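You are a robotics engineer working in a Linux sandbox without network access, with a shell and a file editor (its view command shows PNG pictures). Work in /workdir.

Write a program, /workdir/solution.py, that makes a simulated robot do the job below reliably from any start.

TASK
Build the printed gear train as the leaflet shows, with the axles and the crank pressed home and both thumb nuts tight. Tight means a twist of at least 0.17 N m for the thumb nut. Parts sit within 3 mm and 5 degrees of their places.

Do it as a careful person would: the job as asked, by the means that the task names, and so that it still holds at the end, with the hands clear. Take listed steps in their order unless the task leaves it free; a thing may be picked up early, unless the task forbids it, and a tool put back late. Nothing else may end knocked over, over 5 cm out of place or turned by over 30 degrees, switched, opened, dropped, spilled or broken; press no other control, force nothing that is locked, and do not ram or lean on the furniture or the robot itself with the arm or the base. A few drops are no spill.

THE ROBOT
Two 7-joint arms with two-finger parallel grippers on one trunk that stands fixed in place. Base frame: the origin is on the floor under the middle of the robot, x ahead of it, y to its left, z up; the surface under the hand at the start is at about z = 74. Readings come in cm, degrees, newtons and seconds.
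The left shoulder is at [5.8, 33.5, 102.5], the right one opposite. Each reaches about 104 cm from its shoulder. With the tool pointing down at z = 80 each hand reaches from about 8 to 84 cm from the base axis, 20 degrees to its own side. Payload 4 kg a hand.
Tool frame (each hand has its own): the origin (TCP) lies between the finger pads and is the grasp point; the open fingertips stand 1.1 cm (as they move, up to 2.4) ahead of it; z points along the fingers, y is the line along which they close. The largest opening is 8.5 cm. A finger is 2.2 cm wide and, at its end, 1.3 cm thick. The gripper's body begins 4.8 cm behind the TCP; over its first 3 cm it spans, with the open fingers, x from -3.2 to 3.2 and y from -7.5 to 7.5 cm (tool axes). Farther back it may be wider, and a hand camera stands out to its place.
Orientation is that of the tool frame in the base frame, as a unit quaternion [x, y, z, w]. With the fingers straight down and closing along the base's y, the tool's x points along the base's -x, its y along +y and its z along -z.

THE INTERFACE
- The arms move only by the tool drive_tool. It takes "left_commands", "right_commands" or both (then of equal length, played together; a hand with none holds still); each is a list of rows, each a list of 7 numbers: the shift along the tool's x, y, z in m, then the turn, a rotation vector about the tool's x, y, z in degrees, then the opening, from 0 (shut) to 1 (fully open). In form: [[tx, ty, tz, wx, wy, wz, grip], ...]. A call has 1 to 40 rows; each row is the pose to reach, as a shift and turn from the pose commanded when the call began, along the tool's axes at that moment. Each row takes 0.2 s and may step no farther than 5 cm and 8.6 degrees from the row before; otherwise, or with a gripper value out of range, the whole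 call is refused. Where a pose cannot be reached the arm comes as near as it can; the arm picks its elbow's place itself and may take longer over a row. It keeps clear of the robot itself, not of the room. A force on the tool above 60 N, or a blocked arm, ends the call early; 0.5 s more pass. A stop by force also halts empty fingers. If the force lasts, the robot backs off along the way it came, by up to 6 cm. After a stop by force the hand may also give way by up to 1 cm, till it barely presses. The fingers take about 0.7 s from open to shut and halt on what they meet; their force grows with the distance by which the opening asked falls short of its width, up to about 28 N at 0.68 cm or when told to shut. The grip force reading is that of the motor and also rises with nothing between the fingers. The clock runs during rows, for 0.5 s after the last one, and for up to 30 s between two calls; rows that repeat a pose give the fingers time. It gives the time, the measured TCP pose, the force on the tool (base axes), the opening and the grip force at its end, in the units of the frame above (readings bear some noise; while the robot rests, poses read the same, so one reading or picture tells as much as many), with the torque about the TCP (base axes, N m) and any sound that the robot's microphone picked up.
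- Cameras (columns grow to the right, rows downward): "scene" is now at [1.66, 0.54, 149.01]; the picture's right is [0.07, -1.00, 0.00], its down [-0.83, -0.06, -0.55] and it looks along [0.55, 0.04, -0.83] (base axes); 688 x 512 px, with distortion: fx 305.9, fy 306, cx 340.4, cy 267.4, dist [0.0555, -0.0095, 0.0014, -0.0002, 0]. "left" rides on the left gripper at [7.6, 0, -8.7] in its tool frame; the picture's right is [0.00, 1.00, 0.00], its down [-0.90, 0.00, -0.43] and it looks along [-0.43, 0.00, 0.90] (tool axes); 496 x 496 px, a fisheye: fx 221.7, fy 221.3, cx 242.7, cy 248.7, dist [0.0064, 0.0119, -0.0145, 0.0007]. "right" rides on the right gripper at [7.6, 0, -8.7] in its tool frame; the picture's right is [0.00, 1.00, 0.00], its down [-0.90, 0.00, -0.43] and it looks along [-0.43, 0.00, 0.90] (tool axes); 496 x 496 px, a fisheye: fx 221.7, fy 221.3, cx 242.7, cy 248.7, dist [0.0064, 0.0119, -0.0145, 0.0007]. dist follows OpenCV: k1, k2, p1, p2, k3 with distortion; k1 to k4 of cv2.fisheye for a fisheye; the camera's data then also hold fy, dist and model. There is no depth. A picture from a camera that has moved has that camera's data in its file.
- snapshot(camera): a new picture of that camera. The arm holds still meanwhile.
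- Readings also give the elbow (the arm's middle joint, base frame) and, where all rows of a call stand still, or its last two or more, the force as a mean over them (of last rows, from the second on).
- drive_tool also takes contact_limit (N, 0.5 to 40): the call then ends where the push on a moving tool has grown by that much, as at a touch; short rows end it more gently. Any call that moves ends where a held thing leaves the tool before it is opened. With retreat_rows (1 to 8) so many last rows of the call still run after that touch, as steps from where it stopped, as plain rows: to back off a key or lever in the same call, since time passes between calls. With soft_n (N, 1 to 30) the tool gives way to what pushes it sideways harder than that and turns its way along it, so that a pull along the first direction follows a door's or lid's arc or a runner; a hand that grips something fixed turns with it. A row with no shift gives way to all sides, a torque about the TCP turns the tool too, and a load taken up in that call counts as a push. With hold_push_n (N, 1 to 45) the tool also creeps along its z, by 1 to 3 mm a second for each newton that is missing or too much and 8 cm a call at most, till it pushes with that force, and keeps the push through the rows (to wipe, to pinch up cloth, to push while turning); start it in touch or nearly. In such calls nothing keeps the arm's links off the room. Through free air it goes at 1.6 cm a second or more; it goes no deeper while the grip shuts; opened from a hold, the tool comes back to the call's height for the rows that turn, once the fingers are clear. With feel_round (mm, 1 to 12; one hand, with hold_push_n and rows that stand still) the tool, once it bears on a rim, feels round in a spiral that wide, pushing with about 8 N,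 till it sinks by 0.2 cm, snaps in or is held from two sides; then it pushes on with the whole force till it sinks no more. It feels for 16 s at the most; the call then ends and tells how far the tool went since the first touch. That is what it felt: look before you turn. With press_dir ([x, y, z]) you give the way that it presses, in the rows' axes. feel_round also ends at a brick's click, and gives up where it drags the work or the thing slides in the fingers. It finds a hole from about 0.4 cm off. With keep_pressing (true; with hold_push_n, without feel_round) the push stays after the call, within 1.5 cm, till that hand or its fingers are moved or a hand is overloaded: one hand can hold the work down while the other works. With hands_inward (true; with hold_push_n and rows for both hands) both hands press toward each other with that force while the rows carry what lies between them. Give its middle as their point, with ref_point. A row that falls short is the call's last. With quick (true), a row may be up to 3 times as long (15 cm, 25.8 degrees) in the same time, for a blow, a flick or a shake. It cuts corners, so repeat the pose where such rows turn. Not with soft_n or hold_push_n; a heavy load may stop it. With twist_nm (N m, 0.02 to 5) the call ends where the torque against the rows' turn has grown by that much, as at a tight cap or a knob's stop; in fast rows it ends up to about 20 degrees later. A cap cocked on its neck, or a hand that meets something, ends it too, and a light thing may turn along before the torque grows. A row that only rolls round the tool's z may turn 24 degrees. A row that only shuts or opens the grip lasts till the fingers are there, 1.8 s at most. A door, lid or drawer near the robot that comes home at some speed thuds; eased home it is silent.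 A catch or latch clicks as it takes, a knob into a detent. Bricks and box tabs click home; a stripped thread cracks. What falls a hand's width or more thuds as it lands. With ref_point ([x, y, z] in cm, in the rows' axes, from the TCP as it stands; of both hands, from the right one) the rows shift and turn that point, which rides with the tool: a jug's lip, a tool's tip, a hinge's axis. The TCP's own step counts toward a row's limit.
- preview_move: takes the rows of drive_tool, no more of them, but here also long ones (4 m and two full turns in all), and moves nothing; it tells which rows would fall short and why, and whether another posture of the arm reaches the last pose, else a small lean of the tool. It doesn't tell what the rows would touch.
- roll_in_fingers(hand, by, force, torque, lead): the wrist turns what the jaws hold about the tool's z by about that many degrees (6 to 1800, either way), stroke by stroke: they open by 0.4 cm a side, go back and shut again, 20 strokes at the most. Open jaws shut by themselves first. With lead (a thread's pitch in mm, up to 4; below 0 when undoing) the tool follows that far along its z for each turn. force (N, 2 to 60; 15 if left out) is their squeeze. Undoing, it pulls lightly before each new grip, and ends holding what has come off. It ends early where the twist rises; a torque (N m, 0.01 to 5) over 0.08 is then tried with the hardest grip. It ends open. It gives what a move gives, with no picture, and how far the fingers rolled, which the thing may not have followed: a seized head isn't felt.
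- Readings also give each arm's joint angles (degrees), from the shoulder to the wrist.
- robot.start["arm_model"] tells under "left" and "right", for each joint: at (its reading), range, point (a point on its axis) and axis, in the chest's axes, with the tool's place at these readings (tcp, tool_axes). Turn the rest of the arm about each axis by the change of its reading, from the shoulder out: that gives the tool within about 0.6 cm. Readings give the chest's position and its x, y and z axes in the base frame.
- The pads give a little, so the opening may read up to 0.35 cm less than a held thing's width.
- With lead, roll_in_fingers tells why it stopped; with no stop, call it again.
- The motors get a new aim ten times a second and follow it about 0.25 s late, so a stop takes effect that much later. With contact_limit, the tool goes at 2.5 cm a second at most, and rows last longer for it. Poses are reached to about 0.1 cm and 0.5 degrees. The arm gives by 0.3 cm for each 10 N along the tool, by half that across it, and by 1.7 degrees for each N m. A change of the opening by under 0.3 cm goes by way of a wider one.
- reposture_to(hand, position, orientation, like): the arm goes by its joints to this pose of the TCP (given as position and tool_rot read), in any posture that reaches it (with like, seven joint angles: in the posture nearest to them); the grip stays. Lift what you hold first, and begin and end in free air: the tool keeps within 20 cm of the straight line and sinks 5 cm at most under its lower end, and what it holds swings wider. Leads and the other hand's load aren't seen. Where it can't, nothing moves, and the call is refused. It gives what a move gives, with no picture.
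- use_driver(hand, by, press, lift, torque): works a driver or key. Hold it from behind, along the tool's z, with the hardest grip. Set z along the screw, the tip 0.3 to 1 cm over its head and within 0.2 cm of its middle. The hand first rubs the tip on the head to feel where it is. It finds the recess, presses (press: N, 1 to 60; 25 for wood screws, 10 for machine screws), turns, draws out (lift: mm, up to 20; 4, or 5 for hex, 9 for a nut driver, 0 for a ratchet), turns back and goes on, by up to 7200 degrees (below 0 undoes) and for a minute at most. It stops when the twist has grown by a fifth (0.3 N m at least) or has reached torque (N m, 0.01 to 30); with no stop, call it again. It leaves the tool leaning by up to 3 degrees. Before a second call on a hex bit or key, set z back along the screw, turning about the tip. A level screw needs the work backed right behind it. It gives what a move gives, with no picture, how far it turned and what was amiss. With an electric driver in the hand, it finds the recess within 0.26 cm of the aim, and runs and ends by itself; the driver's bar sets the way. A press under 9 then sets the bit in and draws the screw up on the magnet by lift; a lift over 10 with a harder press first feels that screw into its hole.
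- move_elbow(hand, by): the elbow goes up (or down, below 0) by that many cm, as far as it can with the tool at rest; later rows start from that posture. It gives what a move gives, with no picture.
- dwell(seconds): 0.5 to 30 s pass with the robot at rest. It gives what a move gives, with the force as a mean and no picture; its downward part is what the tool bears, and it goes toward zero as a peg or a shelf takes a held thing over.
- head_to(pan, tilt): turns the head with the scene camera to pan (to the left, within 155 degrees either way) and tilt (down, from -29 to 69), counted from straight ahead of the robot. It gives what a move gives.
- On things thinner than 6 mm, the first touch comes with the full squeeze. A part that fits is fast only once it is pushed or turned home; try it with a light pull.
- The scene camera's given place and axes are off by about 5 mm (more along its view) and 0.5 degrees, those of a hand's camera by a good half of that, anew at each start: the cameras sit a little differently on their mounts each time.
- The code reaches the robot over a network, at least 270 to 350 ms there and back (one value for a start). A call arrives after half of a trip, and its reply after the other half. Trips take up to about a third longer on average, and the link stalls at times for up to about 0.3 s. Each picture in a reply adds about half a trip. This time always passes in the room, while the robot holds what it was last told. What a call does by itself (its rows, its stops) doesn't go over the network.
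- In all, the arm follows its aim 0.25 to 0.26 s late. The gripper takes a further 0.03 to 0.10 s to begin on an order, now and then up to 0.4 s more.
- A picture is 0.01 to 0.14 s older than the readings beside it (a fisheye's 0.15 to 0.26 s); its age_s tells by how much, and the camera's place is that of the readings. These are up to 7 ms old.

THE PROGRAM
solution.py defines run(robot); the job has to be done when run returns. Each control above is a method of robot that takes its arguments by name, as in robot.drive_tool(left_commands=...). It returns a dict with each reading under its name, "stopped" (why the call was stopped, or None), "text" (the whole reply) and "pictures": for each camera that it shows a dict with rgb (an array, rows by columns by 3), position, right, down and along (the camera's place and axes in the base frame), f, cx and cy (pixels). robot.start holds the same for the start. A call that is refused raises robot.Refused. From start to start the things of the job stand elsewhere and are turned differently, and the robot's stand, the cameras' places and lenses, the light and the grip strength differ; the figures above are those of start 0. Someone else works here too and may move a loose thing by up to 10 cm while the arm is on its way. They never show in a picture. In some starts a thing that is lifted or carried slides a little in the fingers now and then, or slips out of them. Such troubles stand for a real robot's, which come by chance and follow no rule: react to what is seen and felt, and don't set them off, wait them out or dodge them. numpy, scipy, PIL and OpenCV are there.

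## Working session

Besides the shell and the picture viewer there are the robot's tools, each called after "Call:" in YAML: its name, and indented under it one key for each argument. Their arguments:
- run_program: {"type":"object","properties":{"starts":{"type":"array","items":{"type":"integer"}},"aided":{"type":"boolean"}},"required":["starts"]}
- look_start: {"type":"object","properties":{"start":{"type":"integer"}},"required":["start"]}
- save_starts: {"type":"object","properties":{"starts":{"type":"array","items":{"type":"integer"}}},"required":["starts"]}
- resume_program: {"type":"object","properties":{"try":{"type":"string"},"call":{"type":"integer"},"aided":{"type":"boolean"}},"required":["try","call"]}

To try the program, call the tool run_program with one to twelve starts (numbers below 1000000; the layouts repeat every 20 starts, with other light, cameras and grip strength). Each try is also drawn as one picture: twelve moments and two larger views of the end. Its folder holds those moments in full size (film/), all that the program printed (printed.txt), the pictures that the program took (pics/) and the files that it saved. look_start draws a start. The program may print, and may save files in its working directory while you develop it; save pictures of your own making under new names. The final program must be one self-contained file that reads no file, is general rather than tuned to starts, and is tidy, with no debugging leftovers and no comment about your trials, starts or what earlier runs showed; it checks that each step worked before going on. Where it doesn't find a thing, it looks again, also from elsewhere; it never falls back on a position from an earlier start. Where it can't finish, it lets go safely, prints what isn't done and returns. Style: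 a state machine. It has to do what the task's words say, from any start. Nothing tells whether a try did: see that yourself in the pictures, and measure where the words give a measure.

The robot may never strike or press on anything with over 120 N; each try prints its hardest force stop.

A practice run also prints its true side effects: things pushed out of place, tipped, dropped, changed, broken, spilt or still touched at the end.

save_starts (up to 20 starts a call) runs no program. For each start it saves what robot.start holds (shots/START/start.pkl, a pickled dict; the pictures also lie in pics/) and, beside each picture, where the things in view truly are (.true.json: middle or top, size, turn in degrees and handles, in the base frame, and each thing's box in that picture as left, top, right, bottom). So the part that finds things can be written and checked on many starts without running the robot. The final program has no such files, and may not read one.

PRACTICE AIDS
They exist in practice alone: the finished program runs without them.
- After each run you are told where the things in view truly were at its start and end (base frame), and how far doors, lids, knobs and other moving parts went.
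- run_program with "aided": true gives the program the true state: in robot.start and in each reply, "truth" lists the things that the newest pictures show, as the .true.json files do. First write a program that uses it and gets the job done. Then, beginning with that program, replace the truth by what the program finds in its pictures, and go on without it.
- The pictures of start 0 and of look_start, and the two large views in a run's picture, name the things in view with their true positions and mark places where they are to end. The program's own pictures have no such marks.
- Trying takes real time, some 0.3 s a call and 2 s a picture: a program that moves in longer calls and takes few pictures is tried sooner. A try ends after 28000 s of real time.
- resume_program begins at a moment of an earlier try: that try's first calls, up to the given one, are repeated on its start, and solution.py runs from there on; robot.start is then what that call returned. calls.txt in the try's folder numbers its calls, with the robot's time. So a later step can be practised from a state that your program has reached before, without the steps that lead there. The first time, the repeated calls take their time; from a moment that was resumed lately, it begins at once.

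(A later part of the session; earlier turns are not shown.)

```bash
cd /workdir; cat src/50_hand.py src/60_plan.py
```

```text
class Hand:
    """One arm. Rows are relative to the commanded pose, so that pose is tracked here as aim and turn."""

    FULL_OPENING = 8.6
    UPPER_ARM, FOREARM, WRIST_TO_TCP = 42.1, 31.4, 31.0
    PARKED_JOINTS = [-50.0, 26.0, -47.0, 95.0, 20.0, 68.0, 133.0]

    def __init__(self, robot, name):
        self.robot, self.name, self.reply = robot, name, robot.start
        self.side = 1 if name == "left" else -1
        self.shoulder = np.add(robot.start["chest position"], robot.start["arm_model"][name]["point"][1])
        self.parking = Pose((46, self.side * 46, 98), facing(self.side * 45))
        self.aim, self.turn, self.opening = self.position, self.rotation, self.width
        self.mount, self.bias = np.zeros(6), np.zeros(3)
        self.holding = self.tugged = False
        self.beyond_reach = []

    def reading(self, key):
        return np.array(self.reply[f"{self.name}_{key}"], float)

    position = property(lambda self: self.reading("position"))
    rotation = property(lambda self: Rot.from_quat(self.reading("tool_rot")))
    pose = property(lambda self: Pose(self.position, self.rotation))
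    commanded = property(lambda self: Pose(self.aim, self.turn))
    force = property(lambda self: self.reading("contact_force"))
    moment = property(lambda self: self.reading("moment"))
    snapped = property(lambda self: "snap" in self.reply["text"])
    flipped = property(lambda self: self.reading("joint angles")[5] < 0)
    width = property(lambda self: float(self.reading("gripper_width")))

    def look(self):
        return View(self.robot.snapshot(camera=self.name)["pictures"][self.name], self)

    def split(self, rotation):
        """An orientation as its lean and its yaw, the yaw counted the way that the wrist can roll."""
        lean = swing(-UP, rotation.apply(UP))
        yaw = bearing((lean.inv() * rotation).apply([-1, 0, 0]))
        return lean.as_rotvec(), self.side * ((self.side * yaw + 35) % 360 - 35)

    def strain(self, pose):
        """0 for an easy pose, more near the arm's limits, infinite beyond them."""
        wrist = pose.p - self.WRIST_TO_TCP * pose.axis
        span = wrist - self.shoulder
        length, across = np.linalg.norm(span), max(-self.side * pose.p[1], -self.side * wrist[1])
        if not 26.8 < length < 72.4 or across > 24:
            return np.inf
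        if any(np.linalg.norm(pose.p - other.p) < 3 and (pose.r * other.r.inv()).magnitude() < 0.2 for other in self.beyond_reach):
            return np.inf
        upward = UP - span * span[2] / length ** 2
        bend = np.arccos((length ** 2 + self.FOREARM ** 2 - self.UPPER_ARM ** 2) / (2 * length * self.FOREARM))
        forearm = span / length * np.cos(bend) - upward / np.linalg.norm(upward) * np.sin(bend)
        roll = self.side * (self.split(pose.r)[1] - 0.6 * bearing(span))
        if forearm @ pose.axis < np.cos(np.radians(111)) or not -5 < roll < 290:
            return np.inf
        return max(0, length - 66) / 3 + max(0, 31 - length) / 2 + max(0, across) / 15 + abs(roll - 100) / 100

    def steps(self, start, goal, pace):
        """Poses along a straight line, each within a row's limits of the one before."""
        (lean0, yaw0), (lean1, yaw1) = self.split(start.r), self.split(goal.r)
        degrees = abs(yaw1 - yaw0) + np.degrees(np.linalg.norm(lean1 - lean0))
        count = int(max(1, np.ceil(np.linalg.norm(goal.p - start.p) / pace - 1e-6), np.ceil(degrees / 8.2)))
        return [Pose(start.p + (goal.p - start.p) * t,
                     Rot.from_rotvec(lean0 + (lean1 - lean0) * t) * facing(yaw0 + (yaw1 - yaw0) * t))
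                for t in np.arange(1, count + 1) / count]

    def play(self, poses, **options):
        """Drives through the poses, in as many calls as it takes. Returns why it stopped, or None."""
        while poses:
            rows, back = [], self.turn.inv()
            for pose in poses[:40]:
                turn = (back * pose.r).as_rotvec(degrees=True)
                if np.linalg.norm(turn) > 170:
                    break
                rows.append([*(back.apply(pose.p - self.aim) / 100), *turn, min(1.0, self.opening / self.FULL_OPENING)])
            goal, poses = poses[len(rows) - 1], poses[len(rows):]
            self.reply = self.robot.drive_tool(**{f"{self.name}_commands": rows}, **options)
            stopped, short = self.reply["stopped"], "out of reach" in self.reply["text"]
            if stopped or short or "hold_push_n" in options:
                self.adopt()
            else:
                self.track(goal)
            self.tugged |= self.force[2] < -4 or "heard: pop" in self.reply["text"]
            if self.holding and self.width < 0.3:
                self.holding = False
                raise Slipped(f"a part slipped out of the {self.name} hand")
            if stopped:
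                return stopped
            if short and (np.linalg.norm(goal.p - self.aim) > 0.5 or (goal.r * self.turn.inv()).magnitude() > 0.04):
                self.beyond_reach.append((poses or [goal])[-1])
                raise OutOfReach(f"the {self.name} hand cannot reach its goal")
            if short and poses:
                poses = self.steps(self.commanded, poses[0], 4.5) + poses[1:]
        return None

    def adopt(self):
        """After a stop the commanded pose is where the tool is, and deeper by what the arm gives."""
        self.aim, self.turn = self.position - 0.05 * max(0.0, self.force[2]) * UP, self.rotation

    def track(self, goal):
        """In free air a part of the difference between the goal and the reading is put down to drift."""
        self.aim, self.turn = goal.p, goal.r
        if np.linalg.norm(self.force) < 2.5:
            self.aim = self.aim + 0.45 * (self.position - self.aim)
            self.turn = Rot.from_rotvec(0.4 * (self.rotation * self.turn.inv()).as_rotvec()) * self.turn

    def follow(self, legs, **options):
        """Goes through (pose, cm a row) legs."""
        poses = [self.commanded]
        for goal, pace in legs:
            poses += self.steps(poses[-1], goal, pace)
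        return self.play(poses[1:], **options)

    def travel(self, legs):
        """Like follow, through free air."""
        stopped = self.follow(legs)
        if stopped:
            raise Trouble(f"the {self.name} hand was stopped on its way: {stopped}")

    def shift(self, by, pace=1.0, **options):
        return self.follow([(Pose(self.aim + by, self.turn), pace)], **options)

    def stay(self, rows=2, **options):
        return self.play([self.commanded] * rows, **options)

    def settle(self, goal, within=0.1):
        """Corrects the last fraction of a millimetre."""
        for _ in range(3):
            if np.linalg.norm((self.position - goal.p) * [1, 1, 0.4]) < within and (goal.r * self.rotation.inv()).magnitude() < 0.007:
                return
            self.follow([(goal, 1.0)])

    def set_opening(self, opening):
        self.opening, self.holding = opening, False
        self.stay()

    def roll(self, by, torque):
        """Screws on what is between the fingers and turns the open fingers back. Returns why it ended early, or None."""
        before, wrist = self.commanded, self.reading("joint angles")[-1]
        self.reply = self.robot.roll_in_fingers(hand=self.name, by=by, torque=torque, lead=1.0)
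        stopped, rough = self.reply["stopped"], self.side * (self.reading("joint angles")[-1] - wrist)
        self.opening, self.holding = max(self.width, 3.5), False
        self.adopt()
        back = rough + wrap(before.yaw - self.commanded.yaw - rough)
        self.play([Pose(self.aim, spin(turn) * self.turn) for turn in np.linspace(0, back, int(abs(back) / 20) + 2)])
        return stopped

    def take_posture(self):
        """Brings the arm to its parking pose in its usual posture."""
        self.reply = self.robot.reposture_to(hand=self.name, position=list(self.parking.p),
                                             orientation=list(self.parking.r.as_quat()), like=self.PARKED_JOINTS)
        self.adopt()


TRAVEL = TABLE + 12.0
GAP, NARROW_GAP = 1.4, 0.7
DETOUR, BLOCKED = 8.0, 12.0


@lru_cache(maxsize=None)
def gripper_points(width):
    return np.vstack([box(low, high, np.ceil(np.abs(np.subtract(high, low)) / spacing).astype(int) + 1)
                      for (low, high), spacing in zip(gripper_boxes(width), [0.7, 1.2, 1.5] * 2 + [2.0] * 3)])


def pitch_of(up):
    """How far the tool leans toward its camera's side from a direction given in its own axes."""
    return float(np.degrees(np.arctan2(-up[0], -up[2])))


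class Grasp:
    """A way to take a part: with which hand and hold, where the tool goes, and how the part then sits in it.

    Set down with the tool at the pitch `release`, the part ends upright if `rights` and else as it lay."""

    def __init__(self, hand, part, hold, pose, tool):
        self.hand, self.hold, self.tool = hand, hold, tool
        self.held = tool.inverse() * pose
        self.pitch = pitch_of(self.held.axis)
        self.release = float(np.clip(self.pitch, -75, 45))
        self.tilt_left = abs(self.pitch - self.release)
        self.rights = self.tilt_left < (72 if part.kind == "gear" else 1) and abs(self.held.axis[1]) < 0.5
        if not self.rights:
            self.release = pitch_of(tool.r.inv().apply(UP))
        self.direct, self.cost = False, 0.0


class Planner:
    """Chooses grasps, places and ways for one part by the arms' reach and by what stands in the way."""

    def __init__(self, bench, hands, part, *left_out):
        self.bench, self.hands, self.part = bench, hands, part
        self.known = bench.grid.raised(bench.heights(part, *left_out), bench.leaflet)
        self.near, self.wide = (cv2.dilate(np.maximum(self.known, bench.clutter), disc(size)) for size in (3, 9))

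    def overlap(self, heights, points):
        """How deep the points lie in the things on the table; below 0 where they are clear of them."""
        return float((TABLE + heights[self.bench.grid.index(points)] - points[:, 2]).max())

    def crowding(self, tool, opening):
        """0 where the gripper has room, about 1 where it is close to something, far more where it hits."""
        points = tool(gripper_points(round(opening, 1))) - 0.05 * UP
        hit, close, near = (np.clip(self.overlap(heights, points), 0, 3) for heights in (self.known, self.near, self.wide))
        return 40 * min(hit, 0.3) + 8 * close + near

    def way(self, hand, goal, held=None):
        """Legs to the goal: up, across and down. A part is carried slowly and no higher than need be."""
        pace, body = 2.0 if held else 4.5, gripper_points(round(max(hand.opening, hand.width), 1))
        start = Pose(at(hand.aim, 0), hand.turn)
        poses = [start] + hand.steps(start, Pose(at(goal.p, 0), goal.r), pace)
        need = np.array([self.overlap(self.wide, pose(body)) + 1.2 for pose in poses])
        if held:
            need = np.maximum(need, [self.overlap(self.wide, (pose * held)(self.part.points)) + self.part.leeway for pose in poses])
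        need = np.clip(maximum_filter1d(need, 3), TABLE if held else TRAVEL, TABLE + 28)
        need[[0, -1]] = np.maximum(need[[0, -1]], [hand.aim[2], goal.p[2]])
        levels = np.minimum(np.maximum.accumulate(need), np.maximum.accumulate(need[::-1])[::-1])
        legs = [(Pose(at(pose.p, level), pose.r), pace) for pose, level in zip(poses, levels)]
        rise, descent = [(legs[0][0], 2.0), legs[0]], [legs[-1], (goal, 2.0)]
        return rise * bool(levels[0] > hand.aim[2] + 0.3) + legs[1:] + descent[int(levels[-1] < goal.p[2] + 0.3):]

    def opening_for(self, tool, hold):
        """How crowded the gripper is at this pose, and how wide to open it: less where there is little room."""
        usual = self.crowding(tool, hold.width + GAP)
        narrow = 3 + self.crowding(tool, hold.width + NARROW_GAP) if usual > 3 else np.inf
        return min(usual, narrow), hold.width + (NARROW_GAP if min(narrow, BLOCKED) < usual else GAP)

    def effort(self, hand, tool, hold):
        """The cost of going down to this pose."""
        strain = max(hand.strain(tool), hand.strain(Pose(at(tool.p, max(TRAVEL, tool.p[2])), tool.r)))
        return strain if np.isinf(strain) else strain + self.opening_for(tool, hold)[0]

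    def tool_on(self, pose, hold, rotation):
        """Where the tool, turned this way, holds the part without touching what that lies on."""
        pitch, tip, reach = pitch_of(rotation.inv().apply(pose.axis)), tip_length(hold.width), (hold.width + GAP) / 2 + 1.3
        if self.part.kind == "gear" and abs(pitch) > 45:
            pad, height = [0, 0, tip - 0.7], 0.4
        else:
            corner, depth = 0.75 * np.clip(pitch / 20, -1, 1), 0.6 * np.clip(abs(pitch) / 25 - 2, 0, 1)
            pad, height = [corner, 0, tip - depth], hold.height + (1.1 - abs(corner)) * abs(np.sin(np.radians(pitch)))
        tool = Pose(pose([hold.x, 0, height]) - rotation.apply(pad), rotation)
        tips = tool(box((-1.1, -reach, tip), (1.1, reach, tip), (2, 6, 1)))
        floor = np.minimum(TABLE + self.known[self.bench.grid.index(tips)], max(TABLE, pose(self.part.points)[:, 2].min()))
        return Pose(tool.p + UP * max(0.0, (floor + 0.14 - tips[:, 2]).max()), rotation)

    def orientations(self, pose):
        """Tool orientations whose fingers close square to the part's axis."""
        if pose.tilt < 30 or self.part.kind == "bridge":
            return [pose.r * facing(yaw, pitch) for yaw in range(0, 360, 15) for pitch in (0, -15, 15, -30, 30)]
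        yaws = np.arange(0, 360, 30 if pose.tilt > 172 else 180) + bearing(pose.axis)
        return [facing(yaw, pitch) for yaw in yaws for pitch in (0, 16, 28, 40, 47, -20, -46, -65)]

    def crosswise(self, pose):
        """Holds across the part, each with the part's pose and the tool's. Some parts may count either end as their foot."""
        part, ends = self.part, [pose]
        if part.reversible and pose.tilt > 45:
            ends.append(pose * Pose(2 * part.middle, OVER))
        for end, hold in product(ends, part.holds[-1:] if part.kind == "gear" and pose.tilt > 45 else part.holds):
            for rotation in self.orientations(end):
                if abs((end.r.inv() * rotation).apply([0, 1, 0])[0]) <= np.sin(np.radians(hold.slack)) + 1e-6:
                    yield hold, end, self.tool_on(end, hold, rotation)

    def lengthwise(self, pose):
        """Holds by its two ends, for a part that lies along a wall."""
        part, level = self.part, at(pose.axis, 0)
        hold, depth = Hold(part.height, 0.0, for_fitting=False), min(0.6, part.points[0, 0] - 0.14)
        for turn, yaw, aside in product((90, -90), (0, 6, -6, 12, -12), (0, 0.4, -0.4, 0.8, -0.8)):
            if part.reversible and pose.tilt > 65 and abs(yaw) / 12 + abs(aside) / 0.8 < 1.6:
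                rotation = swing(level, pose.axis) * facing(bearing(level) + turn + yaw)
                yield hold, pose, Pose(pose(part.middle) - rotation.apply([aside, 0, tip_length(hold.width) - depth]), rotation)

    def grasps(self, pose):
        for (hold, end, tool), hand in product(chain(self.crosswise(pose), self.lengthwise(pose)), self.hands):
            effort = self.effort(hand, tool, hold)
            if np.isfinite(effort):
                grasp = Grasp(hand, self.part, hold, end, tool)
                grasp.cost = effort + min(abs(hold.x), 4) / 2 + (not hold.for_fitting) + (180 - tool.tilt) / 20 + abs(grasp.release) / 30
                grasp.cost += grasp.tilt_left / 40 if grasp.rights else DETOUR
                yield grasp

    def over_seat(self, hand, held):
        """The cost and the tool's pose with the held part on its seat, the fingers closing across the base."""
        part, seat, options = self.part, self.bench.base * self.part.seat, []
        square = spin(-held.inverse().yaw if part.round else 0)
        for turn in (0, 180, 20, -20, 160, 200) if part.round else (0,):
            tool = seat * Pose((0, 0, 0), spin(turn) * square) * held.inverse()
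            above = Pose(tool.p + UP * (TABLE + STUD_TOP + part.leeway - seat.p[2]), tool.r)
            options.append((max(hand.strain(tool), hand.strain(above)) + 2 * (turn % 180 > 0), tool))
        return min(options, key=lambda option: option[0])

    def best_grasp(self, pose, tried=()):
        """The best grasp, where possible one from which the part can go straight to its seat."""
        grasps, best = list(self.grasps(pose)), None
        for grasp in grasps:
            grasp.cost += 3 * sum(grasp.hand is old.hand and grasp.hold == old.hold
                                  and (grasp.tool.r * old.tool.r.inv()).magnitude() < 0.4 for old in tried)
        for grasp in sorted(grasps, key=lambda grasp: grasp.cost):
            if best and grasp.cost > best.cost:
                break
            square = grasp.hold.for_fitting and (self.part.kind == "bridge" or pose.tilt < 4 and abs(grasp.pitch) < 1)
            fitting = self.over_seat(grasp.hand, grasp.held)[0] if square else np.inf
            grasp.direct = bool(np.isfinite(fitting))
            grasp.cost += fitting if grasp.direct else DETOUR
            best = grasp if best is None or grasp.cost < best.cost else best
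        return best

    def blocked(self, grasp):
        return grasp is None or self.opening_for(grasp.tool, grasp.hold)[0] > BLOCKED

    def obstacle(self, grasp):
        """The loose part, if any, that leaves the fingers no room and can itself be taken away."""
        bench, hands, part = self.bench, self.hands, self.part
        for other in bench.parts if self.blocked(grasp) else []:
            movable = other.pose and other.kind != "bridge" and not (other is part or other.fitted or other.entered or other.put_aside)
            if movable and np.linalg.norm(other.pose(other.middle) - part.pose(part.middle)) < part.radius + other.radius + 4:
                without, own = Planner(bench, hands, part, other), Planner(bench, hands, other)
                if not without.blocked(without.best_grasp(part.pose)) and not own.blocked(own.best_grasp(other.pose)):
                    return other
        return None

    def drag(self, grasp):
        """For a bridge that is hemmed in: a hand, where its closed fingertips bear on it, and how far they slide it to more room."""
        part, pose = self.part, self.part.pose
        if part.kind != "bridge" or not self.blocked(grasp):
            return None
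        depth = max(0.0, self.overlap(self.known, pose(part.points))) + 0.2
        presses = [(hand, Pose(pose([hold.x, 0, part.height]) + UP * tip_length(0), facing(pose.yaw + turn)))
                   for hand, hold, turn in product(self.hands, part.holds, (90, 270))]
        for by in pose.r.apply([(4, 0, 0), (-4, 0, 0), (0, 2, 0), (0, -2, 0), (8, 0, 0), (-8, 0, 0)]) * [1, 1, 0]:
            steps = np.linspace(0 * by, by, 9)
            free = all(self.overlap(self.known, pose(part.points) + step) < depth for step in steps)
            if free and not self.blocked(self.best_grasp(Pose(pose.p + by, pose.r))):
                ways = [[Pose(tool.p + step, tool.r) for step in steps[::2]] for _, tool in presses]
                costs = [max(hand.strain(tool) + self.crowding(tool, 0) for tool in way) for (hand, _), way in zip(presses, ways)]
                if min(costs) < BLOCKED:
                    return *presses[np.argmin(costs)], by
        return None

    def rest_for(self, grasp, held):
        """A free place where the held part can be set down so that it can be taken again in a better way."""
        bench, part, grid, hand = self.bench, self.part, self.bench.grid, grasp.hand
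        free = bench.bare & (self.near == 0)
        room = cv2.distanceTransform(free.astype(np.uint8), cv2.DIST_L2, 3)[::7, ::7] * grid.cell
        places, seat = grid.xy[::7, ::7], bench.base(part.seat.p)
        cost = (np.linalg.norm(places - hand.aim[:2], axis=-1) + np.linalg.norm(places - seat[:2], axis=-1)) / 30
        cost += 0.5 * (7 - np.minimum(room - 0.5 * min(part.radius, 3), 7))
        usable = (room > 3) & (np.abs(places[..., 0] - bench.base.p[0] - 8) < 20)
        best = (np.inf, None)
        for xy, price in sorted(zip(places[usable], cost[usable]), key=lambda option: option[1])[:60]:
            if price + 3 + DETOUR * (not grasp.rights) > best[0]:
                break
            poses = [part.resting(xy, facing(yaw, grasp.release) * held.r) for yaw in range(0, 360, 30)]
            efforts = [self.effort(hand, pose * held.inverse(), grasp.hold)
                       + 20 * (self.overlap(self.wide, pose(part.points)) > 0.1) for pose in poses]
            for effort, pose in sorted(zip(efforts, poses), key=lambda option: option[0])[:1 if part.round and grasp.rights else 5]:
                after = part.resting(xy, spin(pose.yaw)) if grasp.rights else pose
                again = self.best_grasp(after) if effort < 6 else None
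                if again:
                    best = min(best, (price + effort + again.cost, pose), key=lambda option: option[0])
        if best[1] is None:
            raise Trouble(f"there is no free place for the {part.name}")
        return best[1]
```

```bash
cd /workdir; sed -n 1,290p src/70_job.py
```

```text
NUT_TORQUE, TIGHT = 0.25, 0.17
PATIENCE = 14


class Job:
    """The state machine. Each state is a method that returns the next state."""

    def __init__(self, robot):
        self.robot, self.bench = robot, Bench()
        self.hands = [Hand(robot, "left"), Hand(robot, "right")]
        self.hand, self.calibrated = self.hands[0], False
        self.part = self.grasp = self.held = self.trouble = None
        self.tried, self.setbacks, self.surveys, self.drags = [], 0, 0, 0

    def run(self):
        state = self.prepare
        while state:
            try:
                state = state()
            except (Trouble, self.robot.Refused) as trouble:
                state = self.note(trouble)

    def note(self, trouble):
        print(f"Setback: {trouble}.")
        self.trouble, self.setbacks = trouble, self.setbacks + 1
        return self.recover if self.setbacks <= PATIENCE else self.give_up

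    # Moving and looking

    def planner(self):
        return Planner(self.bench, self.hands, self.part)

    def go(self, goal):
        if self.hand.flipped and not self.hand.holding:
            self.unwind()
        self.hand.travel(self.planner().way(self.hand, goal, self.held if self.hand.holding else None))

    def rise(self, level=TRAVEL):
        if self.hand.aim[2] < level - 0.3:
            self.hand.shift(UP * (level - self.hand.aim[2]), 1.5)

    def unwind(self):
        """Brings the arm back to its usual posture, well above the table."""
        if self.hand.flipped:
            self.hand.beyond_reach.clear()
        with suppress(OutOfReach):
            self.rise(TRAVEL + 11)
        self.hand.take_posture()

    def park(self, hand):
        self.hand = hand
        if np.linalg.norm(hand.aim - hand.parking.p) > 2:
            with suppress(OutOfReach):
                self.go(hand.parking)
            if np.abs(hand.reading("joint angles") - hand.PARKED_JOINTS).max() > 20:
                self.unwind()

    def use(self, hand):
        self.park(self.hands[1 - self.hands.index(hand)])
        self.hand = hand

    def look_from(self, poses):
        """A picture from the first of the poses that the hand can get to, in a list; empty if there is none."""
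        hand, planner = self.hand, self.planner()
        for pose in poses:
            if hand.strain(pose) + 9 * planner.crowding(pose, hand.opening) < 9:
                try:
                    self.go(pose)
                except OutOfReach:
                    hand.adopt()
                return [hand.look()]
        return []

    def look_down_on(self, point, beyond=0.0):
        """A picture from as nearly over the point as the hand can get, or from a little short of it."""
        rotation = self.grasp.tool.r
        yaw = self.hand.split(rotation)[1]
        choices = [[facing(yaw), rotation], *([facing(yaw + turn), facing(yaw - turn)] for turn in (45, 90, 135, 180))]
        views = self.look_from(Pose(at(point - share * r.apply(CAMERA_IN_TOOL + [beyond, 0, 0]), TRAVEL + lift), r)
                               for shares in ((1, 0.7, 0.4), (0,)) for rotations in choices
                               for lift in (0, 5) for share in shares for r in rotations)
        if not views:
            raise Absent(f"the {self.part.name} cannot be looked at")
        return views

    def look_around(self, point):
        """Slanting pictures of a point from as many sides as the hand can get to."""
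        hand, views = self.hand, []
        yaws = hand.side * np.arange(10, 290, 90)
        hand.opening = hand.FULL_OPENING
        for yaw in yaws if hand.side * hand.split(hand.turn)[1] < 145 else yaws[::-1]:
            rotations = [facing(yaw, pitch) for pitch in (15, 0, -15)]
            views += self.look_from(Pose(at(point + r.apply([2, 0, -7]), TRAVEL + lift), r) for lift in (0, 3) for r in rotations)
        return views

    def look_with_both(self, poses_of):
        views = []
        for hand in sorted(self.hands, key=lambda hand: hand is not self.hand):
            self.use(hand)
            hand.opening = hand.FULL_OPENING
            for pose in poses_of(hand):
                views += self.look_from([pose])
        return views

    def plan(self):
        planner = self.planner()
        self.grasp = planner.best_grasp(self.part.pose, self.tried)
        if self.grasp is None:
            raise Absent(f"no hand reaches the {self.part.name}")
        self.grasp.direct &= self.part is self.bench.due()
        self.use(self.grasp.hand)
        self.hand.opening = planner.opening_for(self.grasp.tool, self.grasp.hold)[1]

    def hover(self):
        """Holds the open fingers just over the part."""
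        tool, part = self.grasp.tool, self.part
        clearance = part.pose(part.points)[:, 2].max() + 1.2 - tool(gripper_points(round(self.hand.opening, 1)))[:, 2].min()
        pose = Pose(tool.p + UP * clearance, tool.r)
        if np.linalg.norm(pose.p - self.hand.aim) > 0.5 or (pose.r * self.hand.turn.inv()).magnitude() > 0.05:
            self.go(pose)
        return pose

    def close_on(self, tool):
        """Lowers the open fingers to this pose and grips the part."""
        hand, width = self.hand, self.grasp.hold.width
        stopped = hand.follow([(Pose(tool.p + 0.5 * UP, tool.r), 0.5), (tool, 0.2)], contact_limit=4)
        if stopped and hand.position[2] > tool.p[2] + 0.3:
            raise Lost(f"the fingers met something beside the {self.part.name}")
        hand.set_opening(max(0.0, width - 0.9))
        if abs(hand.width - width) > 0.35:
            raise Lost(f"the fingers did not close on the {self.part.name}")
        hand.opening, hand.holding, self.part.handled = 0.0, True, True

    def lift_clear(self):
        """Lifts the held part a little, or off the post that it is on, without tugging. Returns whether it came."""
        hand, points = self.hand, self.hand.pose(self.held(self.part.points))
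        planner = self.planner()
        level = hand.aim[2] + np.clip(planner.overlap(planner.near, points) + 0.4, 1.3, 6.5)
        for _ in range(3):
            if not hand.shift(UP * (level - hand.aim[2]), 0.4, contact_limit=6):
                return True
        return False

    def let_go(self):
        self.hand.set_opening(self.grasp.hold.width + 1.1)
        self.rise(TRAVEL + 2.5 * (self.part.kind == "crank"))

    def raised(self, by, turn=0.0, aside=(0, 0)):
        """The tool's pose with the part so far above its seat, turned about its axis and shifted aside."""
        seat = self.bench.base * self.part.seat
        return seat * Pose(at(aside, by), spin(turn)) * seat.inverse() * self.goal

    def gap(self):
        """How far the held part still is from its seat."""
        return float(self.hand.position[2] - self.goal.p[2])

    def mouth(self):
        """How far the part is from its seat when it meets its post."""
        return self.part.entry - self.part.seat.p[2]

    def slide(self, stages, limit, turn=0.0):
        """Moves the part along its post through (level, cm a row) stages, giving way to the post's sideways push.

        Returns why it stopped, or None."""
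        hand = self.hand
        self.goal = Pose(at(hand.position + 0.02 * hand.force, self.goal.p[2]), self.goal.r)
        return hand.follow([(self.raised(level, turn), pace) for level, pace in stages], contact_limit=limit)

    def stir(self, top, bottom, radius, turn=0.0):
        """Lowers the part a little in a widening spiral, so that posts find their holes."""
        share, angle = np.arange(1, 41) / 40, np.arange(40) * np.pi / 4
        width = np.minimum(np.minimum(1.0, 1.15 * share), 8 * (1 - share))
        self.hand.play([self.raised(top + (bottom - top) * t, turn * w * np.sin(0.37 * a), radius * w * np.array([np.cos(a), np.sin(a)]))
                        for t, a, w in zip(share, angle, width)])

    # Finding and taking

    def prepare(self):
        for hand in self.hands:
            hand.take_posture()
        return self.survey

    def survey(self):
        """Looks over the whole table and finds the base, the rack and the parts that are still loose."""
        bench, part, aside = self.bench, self.part, (0, 5, -5)[self.surveys % 3]
        self.surveys += 1

        def row(hand, x):
            return [Pose((x, hand.side * (y - aside), 96), facing(hand.side * 20, 8)) for y in (35, 12)]

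        def round_base(hand):
            turns = [(hand.side * yaw, pitch) for yaw, pitch in ((20, 22), (20, 0), (110, 0), (200, 0), (200, -22))]
            return [Pose(at(bench.base.p + facing(yaw).apply([0.3 * pitch, 0, 0]) - facing(yaw, pitch).apply(CAMERA_IN_TOOL), 89),
                         facing(yaw, pitch)) for yaw, pitch in (turns[1::2] if self.calibrated else turns)]

        views = []
        if part and part.handled:
            part.trail = [part.pose(part.middle)] + part.trail[-3:] if part.pose else part.trail[1:] + part.trail[:1]
            views += self.look_around(part.trail[0])
        views += self.look_with_both(lambda hand: row(hand, 45))
        guess = bench.find_base(views)
        bench.base = bench.base or guess
        views += self.look_with_both(lambda hand: row(hand, min(bench.base.p[0] + 21, 68)) + round_base(hand))
        if not self.calibrated:
            base, agreeing = calibrate(self.hands, views, bench.BASE_RIM, bench.base)
            bench.base, self.calibrated = Pose(at(base.p, TABLE), base.r), agreeing > 0.75
            if not self.calibrated:
                bench.base = None
                raise Lost("the pictures of the base do not agree")
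        bench.follow_base(views, [guess])
        bench.find_loose(views)
        return self.choose

    def choose(self):
        """Takes the next step of the leaflet."""
        part = self.bench.due()
        if part is None:
            return self.finish
        if part is not self.part:
            self.part, self.tried, self.setbacks = part, [], 0
        if part.entered:
            return self.resume
        if part.pose is None:
            raise Lost(f"the {part.name} is nowhere to be seen")
        return self.find

    def find(self):
        """Looks at the part from close by to learn exactly how it stands."""
        part = self.part
        self.plan()
        if part.kind == "bridge":
            return self.find_bridge
        if part.kind == "axle":
            return self.find_axle if part.pose.tilt < 4 else self.find_fallen_axle
        standing = part.pose.tilt < 4 and abs(part.pose.p[2] - TABLE) < 0.1
        return self.find_standing if standing and not self.tried else self.inspect

    def find_axle(self):
        part = self.part
        top = part.pose(2 * part.middle)
        tops = axle_tops(self.look_down_on(top, 1.5), top, 1.5)
        if not tops:
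            part.handled = True
            raise Lost(f"{part.name} does not stand where it was")
        part.pose = Pose(tops[0][0] - 2 * part.middle)
        return self.pick

    def find_fallen_axle(self):
        part = self.part
        point = part.pose(part.middle)
        found = self.bench.stray_axles(part, self.look_down_on(point) + self.look_around(point), point, 4.5)
        pose, score = max(found, key=lambda match: match[1], default=(None, 0.0))
        if score < 0.52:
            raise Absent(f"{part.name} does not lie where it was taken to be")
        part.pose = pose
        return self.find if pose.tilt < 4 else self.pick

    def find_bridge(self):
        part = self.part
        views = self.look_down_on(part.pose([4, 0, 0])) + self.look_down_on(part.pose([AXLE_X[0], 0, 0]))
        part.pose = self.bench.measure_bridge(views + (self.look_around(part.pose.p) if part.handled else []), part.pose)
        return self.pick

    def find_standing(self):
        bench, part = self.bench, self.part
        views = self.look_down_on(part.pose(part.middle))
        pose, overlap = bench.match(part, views, part.pose(part.middle))
        if overlap < 0.45:
            raise Absent(f"the {part.name} is not where it was")
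        part.pose = pose
        if overlap < 0.75 or pose.tilt > 4:
            return self.inspect
        self.plan()
        self.hover()
        views.append(self.hand.look())
        sliding = [X, Y] if part.round else [X, Y, YAW]
        free, overlaps = fit_outline(views, part, pose, sliding + [Z], reach=0.3)
        if overlaps[1] < 0.3:
            self.tried.append(self.grasp)
            raise Lost(f"the {part.name} has moved")
        if min(overlaps) < 0.75 or abs(free.p[2] - TABLE) > 0.25:
            return self.inspect
        part.pose = fit_outline(views, part, pose, sliding, reach=0.2)[0]
        return self.pick

    def inspect(self):
        """Looks from all sides at a part that may lie, lean, or sit on its post."""
        bench, part = self.bench, self.part
```

```bash
cd /workdir; sed -n 291,600p src/70_job.py; cat src/dev_common.py src/dev_hem.py src/dev_run.py
```

```text
        point = part.pose(part.middle)
        pose, overlap = bench.examine(part, self.look_down_on(point) + self.look_around(point), point)
        offset = pose(part.middle) - (bench.base * part.seat)(part.middle)
        on_post = np.linalg.norm(offset[:2]) < 0.45 and min(pose.tilt, 180 - pose.tilt * part.reversible) < 15
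        if overlap < (0.45 if on_post else 0.62 if part.handled and np.linalg.norm(offset) < 18 else 0.72):
            raise Absent(f"the {part.name} is not where it was taken to be")
        part.pose, driven = pose, part.kind in ("nut", "crank")
        part.fitted = on_post and abs(offset[2]) < (0.8 if part.kind == "spacer" else 0.42) and (part.felt_home or not driven)
        part.entered = on_post and driven and not part.fitted and offset[2] < self.mouth() - 0.3
        return self.choose if part.entered or part.fitted else self.pick

    def pick(self):
        """Grips and lifts the part, unless room has to be made first."""
        self.plan()
        hand, part, grasp, planner = self.hand, self.part, self.grasp, self.planner()
        obstacle = planner.obstacle(grasp)
        if obstacle:
            self.part, self.tried, obstacle.put_aside = obstacle, [], True
            return self.find
        if self.drags < 3 and planner.drag(grasp):
            return self.drag
        self.tried.append(grasp)
        part.trail, part.felt_home = [part.pose(part.middle), (self.bench.base * part.seat)(part.middle)], False
        hand.settle(self.hover(), 0.13)
        self.close_on(grasp.tool)
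        self.held = hand.pose.inverse() * grasp.tool * grasp.held
        self.held = Pose(self.held.p * [1, 0, 1] + grasp.held.p * [0, 1, 0], grasp.held.r)
        if not self.lift_clear():
            hand.holding = False
            raise Lost(f"the {part.name} does not come free")
        return self.offer if grasp.direct else self.set_down

    def drag(self):
        """Slides the part with the closed fingertips to where there is room to grip it."""
        hand, tool, by = self.planner().drag(self.grasp)
        self.drags += 1
        self.use(hand)
        hand.opening = 0.0
        self.go(Pose(tool.p + 1.5 * UP, tool.r))
        hand.follow([(Pose(tool.p - 0.5 * UP, tool.r), 0.15)], contact_limit=2)
        hand.shift(by, 0.3, hold_push_n=4)
        self.rise()
        self.part.pose, self.part.handled = Pose(self.part.pose.p + by, self.part.pose.r), True
        return self.survey

    def set_down(self):
        """Stands the part on a free place, from where it can be taken in a better way."""
        hand, part = self.hand, self.part
        pose = self.planner().rest_for(self.grasp, self.held)
        tool = pose * self.held.inverse()
        self.go(Pose(tool.p + part.leeway * UP, tool.r))
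        hand.follow([(Pose(tool.p - 0.8 * UP, tool.r), 0.1)], contact_limit=2)
        place = hand.pose(self.held(part.middle))
        part.pose = part.resting(place, spin(pose.yaw) if self.grasp.rights else pose.r)
        self.tried = [self.grasp] * (self.grasp.tilt_left > 1)
        self.let_go()
        return self.survey if self.grasp.direct else self.choose

    # Fitting

    def offer(self):
        """Carries the part to the base, measures both once more, and holds it just over its place."""
        bench, hand, part = self.bench, self.hand, self.part
        self.goal = self.planner().over_seat(hand, self.held)[1]
        self.go(self.raised(self.mouth() + part.leeway))
        if abs(hand.width - self.grasp.hold.width) > 0.35:
            raise Slid(f"the {part.name} has turned in the fingers")
        view = hand.look()
        self.held = bench.in_hand(part, view, self.held)
        bench.follow_base([view.without([(view.tool * self.held)(solid) for solid in part.solids])])
        self.goal = self.planner().over_seat(hand, self.held)[1]
        if hand.follow([(self.raised(self.mouth() + 0.5), 0.22)], contact_limit=4) and self.gap() > self.mouth() + 0.55:
            raise Slid(f"the {part.name} has slid down in the fingers")
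        hand.settle(self.raised(self.mouth() + 0.5))
        return self.lay_bridge if part.kind == "bridge" else self.enter

    def enter(self):
        """Lowers the part onto its post or into its hole, feeling for the way if it lands on the rim."""
        hand, part, mouth = self.hand, self.part, self.mouth()
        hand.follow([(self.raised(0.3 if part.kind == "nut" else mouth - 0.45), 0.1)], contact_limit=2.5)
        if part.pressed or self.gap() > mouth - 0.33:
            hand.stay(4, hold_push_n=17 if part.pressed else 3 if part.kind == "gear" else 5, feel_round=4)
        if self.gap() > mouth - 0.33 and not hand.snapped:
            raise Trouble(f"the {part.name} does not go in")
        part.entered = part.pressed or part.kind == "nut"
        if part.pressed:
            return self.check if hand.snapped and abs(self.gap()) < 0.3 else self.press
        return self.screw if part.kind == "nut" else self.lower

    def lower(self):
        """Slides the part down its post. A gear that lands on teeth is lifted and turned a little."""
        gear, turn = self.part.kind == "gear", 0.0
        above = 1.15 if gear else 0.5
        for _ in range(3):
            if self.gap() > above + 0.1 and self.slide([(above, 0.35)], 5):
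                self.stir(self.gap() - 0.05, self.gap() - 0.2, 0.14)
        for next_turn in (9.0, 4.5, -4.5, 6.7, 2.2, -2.2, -6.7, 0.0):
            if self.gap() > 0.12:
                self.slide([stage for stage in ((0.6, 0.07), (-0.2, 0.13)) if stage[0] < self.gap()], 2.8, turn)
            if not gear or not 0.35 < self.gap() < 1.5:
                break
            if all(self.slide([(1.25, 0.1)], 4.5, turn) for _ in range(2)) and self.gap() < 1.0:
                break
            self.hand.follow([(self.raised(1.25, next_turn), 0.3)])
            turn = next_turn
        return self.check

    def lay_bridge(self):
        """Works the bridge over the studs and the pinion, and then over the axles."""
        hand, mouth = self.hand, self.mouth()
        hand.follow([(self.raised(mouth - 0.4), 0.05)], contact_limit=2)
        level = min(self.gap(), mouth + 0.15)
        for attempt in range(4):
            self.stir(level - 0.1 - 0.05 * attempt, level - 0.3 - 0.05 * attempt, 0.2 + 0.06 * attempt, 0.3 * attempt)
            hand.follow([(self.raised(level - 0.5), 0.05)])
            hand.stay(3)
            if np.linalg.norm(hand.moment[:2]) < 0.12 and hand.force[2] < 1.5:
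                break
        hand.follow([(self.raised(-0.2), 0.08)], contact_limit=3)
        for attempt in range(6):
            if self.gap() < 0.42:
                break
            level, push = self.gap(), 0.08 * (attempt % 3)
            self.stir(level - 0.1 - push, level - 0.3 - push, 0.22 + 0.02 * attempt)
            if self.gap() > level - 0.3:
                hand.follow([(self.raised(level + 0.3), 0.1)])
            hand.follow([(self.raised(-0.2), 0.08)], contact_limit=3)
        if self.gap() >= 0.42:
            raise Trouble("the bridge does not go down over the axles")
        return self.check

    def resume(self):
        """Goes back to a part that is on its place but not home yet."""
        part = self.part
        part.pose = self.bench.base * part.seat
        self.plan()
        self.goal = self.grasp.tool
        self.hover()
        if part.kind != "nut":
            return self.press
        part.entered = False
        self.close_on(self.raised(0.2))
        part.entered = True
        return self.screw

    def press(self):
        """Presses a part that has entered home with the closed fingertips."""
        hand, part = self.hand, self.part
        top = self.bench.base(part.seat.p + UP * part.painted[0][:, 2].max()) + UP * tip_length(0)
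        self.let_go()
        hand.set_opening(0)
        hand.follow([(Pose(top + 1.8 * UP, hand.turn), 0.6)], contact_limit=4)
        hand.follow([(Pose(top - 0.3 * UP, hand.turn), 0.15)], contact_limit=3)
        hand.stay(8, hold_push_n=30)
        short = hand.position[2] - top[2]
        self.rise(TRAVEL + 2.5)
        if abs(short) > 0.25:
            part.entered = short > 0 and self.setbacks % 3 < 2
            raise Trouble(f"the {part.name} does not go home")
        return self.check

    def screw(self):
        """Runs the thumb nut down its stud till it bears."""
        hand = self.hand
        for _ in range(8):
            if not hand.holding:
                hand.follow([(self.raised(0.2), 0.2)], contact_limit=4)
            stopped = hand.roll(720, NUT_TORQUE)
            if stopped and ("torque" in stopped or "too hard" in stopped):
                return self.tighten
            if stopped:
                break
        self.part.pose, self.part.entered = self.bench.base * self.part.seat, False
        raise Misplaced(f"the {self.part.name} does not run down")

    def tighten(self):
        """Turns the nut on with the hardest grip and measures the twist that it bears."""
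        hand, twists = self.hand, []
        for _ in range(3):
            hand.follow([(self.raised(0.1), 0.2)], contact_limit=4)
            hand.set_opening(0)
            for _ in range(9):
                hand.play([Pose(hand.aim, spin(-turn) * hand.turn) for turn in np.linspace(1.75, 7.0, 4)])
                twists.append(hand.moment[2])
                if len(twists) > 5 and sorted(twists)[-3] > TIGHT and np.mean(twists[-6:]) > 0.6 * TIGHT:
                    self.twists = twists
                    return self.check
            hand.set_opening(3.5)
        raise Trouble(f"the {self.part.name} does not come tight")

    def check(self):
        """Lets go and looks whether the part sits on its seat."""
        bench, hand, part = self.bench, self.hand, self.part
        self.let_go()
        part.pose, part.felt_home = bench.base * part.seat, part.entered
        if part.kind == "nut":
            hand.follow([(Pose(hand.aim, self.goal.r), 1.0)])
        if part.kind != "axle":
            view = hand.look()
            with suppress(Lost):
                bench.follow_base([view.without([part.pose(solid) for solid in part.solids])])
            if not bench.is_seated(part, view):
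                raise Misplaced(f"the {part.name} is not on its seat")
        part.entered, part.fitted = False, True
        for axle in bench.of_kind("axle")[1:]:
            if hand.tugged and axle is not part and axle.seat.p[0] == part.seat.p[0] and part.entry == AXLE_TOP:
                axle.fitted, axle.entered = False, True
        hand.tugged = False
        return self.choose

    # Setbacks and the end

    def recover(self):
        """Draws the hand back and decides where to go on."""
        hand, part, trouble = self.hand, self.part, self.trouble
        if hand.holding:
            self.lift_clear()
            if hand.flipped and isinstance(trouble, OutOfReach):
                self.unwind()
            retry = self.grasp.direct and self.setbacks % 3 and not isinstance(trouble, (Slid, Lost))
            return self.offer if retry else self.set_down
        if isinstance(trouble, Absent) or type(trouble) is Lost and part and part.kind == "axle" and part.pose:
            self.bench.dismissed.append((part.kind, part.pose(part.middle)))
        if isinstance(trouble, Absent):
            part.pose = None
        if isinstance(trouble, Slipped):
            part.pose, part.entered = part.resting(hand.position, part.pose.r), False
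        else:
            hand.set_opening(max(hand.width, self.grasp.hold.width if self.grasp else 0) + 1.1)
        self.rise()
        return self.inspect if isinstance(trouble, Misplaced) and part.kind != "bridge" else self.survey

    def leave_here(self):
        self.hand.shift(UP * (TABLE - self.hand.aim[2]), 0.3, contact_limit=2)
        self.let_go()

    def clear_hands(self):
        for hand in sorted(self.hands, key=lambda hand: hand is not self.hand):
            with suppress(Trouble, self.robot.Refused):
                self.park(hand)

    def give_up(self):
        """Puts down what is held, clears the hands and tells what is left to do."""
        for step in (self.set_down, self.leave_here):
            if self.hand.holding:
                with suppress(Trouble, self.robot.Refused):
                    step()
        self.clear_hands()
        print("Not done:", ", ".join(part.name for part in self.bench.parts if not part.fitted))

    def finish(self):
        self.clear_hands()
        print("The gear train is built.")


def run(robot):
    Job(robot).run()


import pickle as _pk, time as _tm, traceback as _tb
np.set_printoptions(precision=2, suppress=True, linewidth=200)
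_LOG = open('log.txt', 'w'); _SH = open('shots.pks', 'wb'); _ST = dict(n=0, truth=[], last=None, tag='')
def log(*a): print(f"{(_ST['last'] or {}).get('time_s', 0):6.1f}", *a, file=_LOG, flush=True)
class Spy:
    def __init__(s, robot): s.r = robot; s.start = robot.start; s.Refused = robot.Refused; _ST['last'] = robot.start
    def __getattr__(s, name):
        f = getattr(s.r, name)
        def call(**kw):
            r = f(**kw)
            if name == 'snapshot':
                cam = kw['camera']; p = dict(r['pictures'][cam]); l = _ST['last']
                p['rgb'] = cv2.imencode('.jpg', np.asarray(p['rgb']), [cv2.IMWRITE_JPEG_QUALITY, 96, cv2.IMWRITE_JPEG_SAMPLING_FACTOR, cv2.IMWRITE_JPEG_SAMPLING_FACTOR_444])[1]
                p.update(tag=_ST['tag'], hand=cam, truth=r.get('truth'), t=l['time_s'])
                if cam != 'scene': p.update(tcp=np.array(l[cam + '_position']), quat=l[cam + '_tool_rot'], width=l[cam + '_gripper_width'])
                _pk.dump(p, _SH); _SH.flush(); _ST['truth'] = r.get('truth') or []; log('snap', _ST['n'], cam, _ST['tag']); _ST['n'] += 1
                return r
            if 'time_s' not in r: return r
            _ST['last'] = r
            h = kw.get('hand') or ('left' if 'left_commands' in kw else 'right')
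            ex = [l for l in r['text'].split('\n') if not l.startswith(('time_s', 'left_', 'right_', 'chest', 'head', 'stopped')) and 'joints allow' not in l]
            o = {k: v for k, v in kw.items() if 'commands' not in k and k not in ('hand', 'position', 'orientation', 'like')}
            log(' ', h[0], len(kw.get(h + '_commands', [])) or name, o or '', np.array(r[h + '_position']), 'F', np.array(r[h + '_contact_force']), 'M', np.array(r[h + '_moment']), 'w', r[h + '_gripper_width'], 'q', np.array(r[h + '_joint angles']).astype(int), r['stopped'] or '', ex or '')
            return r
        return call
def _true_of(part, near):
    names = {'axle': 'steel axle', 'spacer': 'gear spacer', 'pinion': 'drive pinion', 'pillar': 'bridge pillar', 'bridge': 'gear bridge', 'gear': 'gear', 'nut': 'nut', 'crank': 'crank'}
    T = [t for t in _ST['truth'] if t['name'].endswith(names[part.kind])]
    return min(T, key=lambda t: np.linalg.norm(np.array(t['centre']) - near)) if T else None
def drive(job, state=None, surveys=6, limit=2500):
    state = state or job.prepare
    while state:
        _ST['tag'] = f"{state.__name__} {job.part.name if job.part else ''}"; c0 = _tm.process_time()
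        log('==', _ST['tag']); name = state.__name__; job.bench.last_check = None
        try:
            state = state()
        except (Trouble, job.robot.Refused) as trouble:
            log('!! TROUBLE', type(trouble).__name__, trouble); print(f"{_ST['last']['time_s']:.0f}s {name}", end=' '); _ST['tag'] = 'recover'
            state = job.note(trouble)
            if job.surveys > surveys or _ST['last']['time_s'] > limit: state = job.give_up
        except Exception:
            log(_tb.format_exc()); print(_tb.format_exc()[-700:]); return
        p = job.part
        if name == 'survey':
            log('  base', job.bench.base and (job.bench.base.p, round(job.bench.base.yaw, 2)), 'mounts', *[h.mount.round(3).tolist().__repr__().replace(',', '') for h in job.hands], job.hands[0].bias)
            for q in job.bench.parts:
                if not q.fitted and (q.kind != 'axle' or q.handled): log('  LOOSE', q.name, *([q.pose(q.middle), round(q.pose.tilt), round(q.pose.yaw), round(getattr(q, 'score', 0), 2)] if q.pose else ['-']))
        if (name.startswith('find_') or name.startswith('inspect')) and p.pose:
            t = _true_of(p, p.pose(p.middle)); log('  found', p.pose(p.middle), round(p.pose.tilt, 1), round(p.pose.yaw, 1), 'true', t and (t['centre'], t.get('tilt')))
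        if name == 'tighten': log('  TWISTS', np.array(getattr(job, 'twists', [])))
        if name == 'check': log('  CHECK', p.name, job.bench.last_check and np.array(job.bench.last_check))
        if name in ('enter', 'lower', 'lay_bridge'): log('  GAP', name, p.name, round(job.gap(), 2))
        if name == 'pick' and job.grasp: log('  grasp', job.grasp.hand.name, tuple(job.grasp.hold), round(job.grasp.pitch), job.grasp.direct, round(job.grasp.cost, 1))
        if name == 'offer':
            T = [t for t in _ST['truth'] if t['name'].endswith('base')]
            log('  base', job.bench.base.p, round(job.bench.base.yaw, 2), 'true', T and (T[0]['centre'], T[0].get('yaw')), 'held', job.held.p, job.held.r.as_rotvec(degrees=True), 'goal', job.goal.p)
        if _tm.process_time() - c0 > 2: log(f'  cpu {_tm.process_time() - c0:.1f}')
class Dropper(Spy):
    """Practice only: opens the fingers in mid-carry to rehearse the recovery."""
    share = None
    def drive_tool(s, **kw):
        call = Spy.__getattr__(s, 'drive_tool'); key = next(k for k in kw if 'commands' in k); rows = [list(r) for r in kw[key]]
        if s.share is None or not s.job.hand.holding or len(kw) > 1 or len(rows) < 6 or not _ST['tag'].startswith(('offer', 'set_down')): return call(**kw)
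        k = int(2 + s.share * (len(rows) - 4)); s.share = None; log('INJECT row', k, 'of', len(rows)); print('INJ', s.job.part.name, end=' ')
        rows = (rows + [rows[-1]] * 3)[:k + 3]
        for i in range(k, k + 3): rows[i] = rows[i][:6] + [min(1.0, (s.job.hand.width + 0.9) / 8.6)]
        call(**{key: rows}); r = dict(call(**{key: [[0] * 7] * 2})); r['stopped'] = 'the held thing left the tool'
        return r
class J(Job):
    staged = False
    def offer(self):
        if self.staged: print('OFFER reached'); return self.stop
        self.staged = True; b, hand, part = self.bench, self.hand, self.part
        pose = b.base * Pose(self.where, spin(self.yaw)); tool = pose * self.held.inverse()
        self.go(tool); hand.set_opening(3.3); self.rise(); part.pose = pose
        return self.survey
    def stop(self):
        self.set_down(); self.clear_hands()
def run(robot):
    job = J(Spy(robot)); job.bench.due = lambda: job.bench.parts[14]
    k = int(abs(robot.start['pictures']['scene']['position'][0]) * 1e4) % 3
    job.where, job.yaw = [((0.5, 5.75, 1.4), 0), ((-1, 5.6, 1.4), 1), ((0, 5.9, 1.6), -1)][k]; print(job.where)
    drive(job, surveys=7, limit=1300)
def run(robot):
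    drive(Job(Spy(robot)), surveys=12, limit=4000)
```

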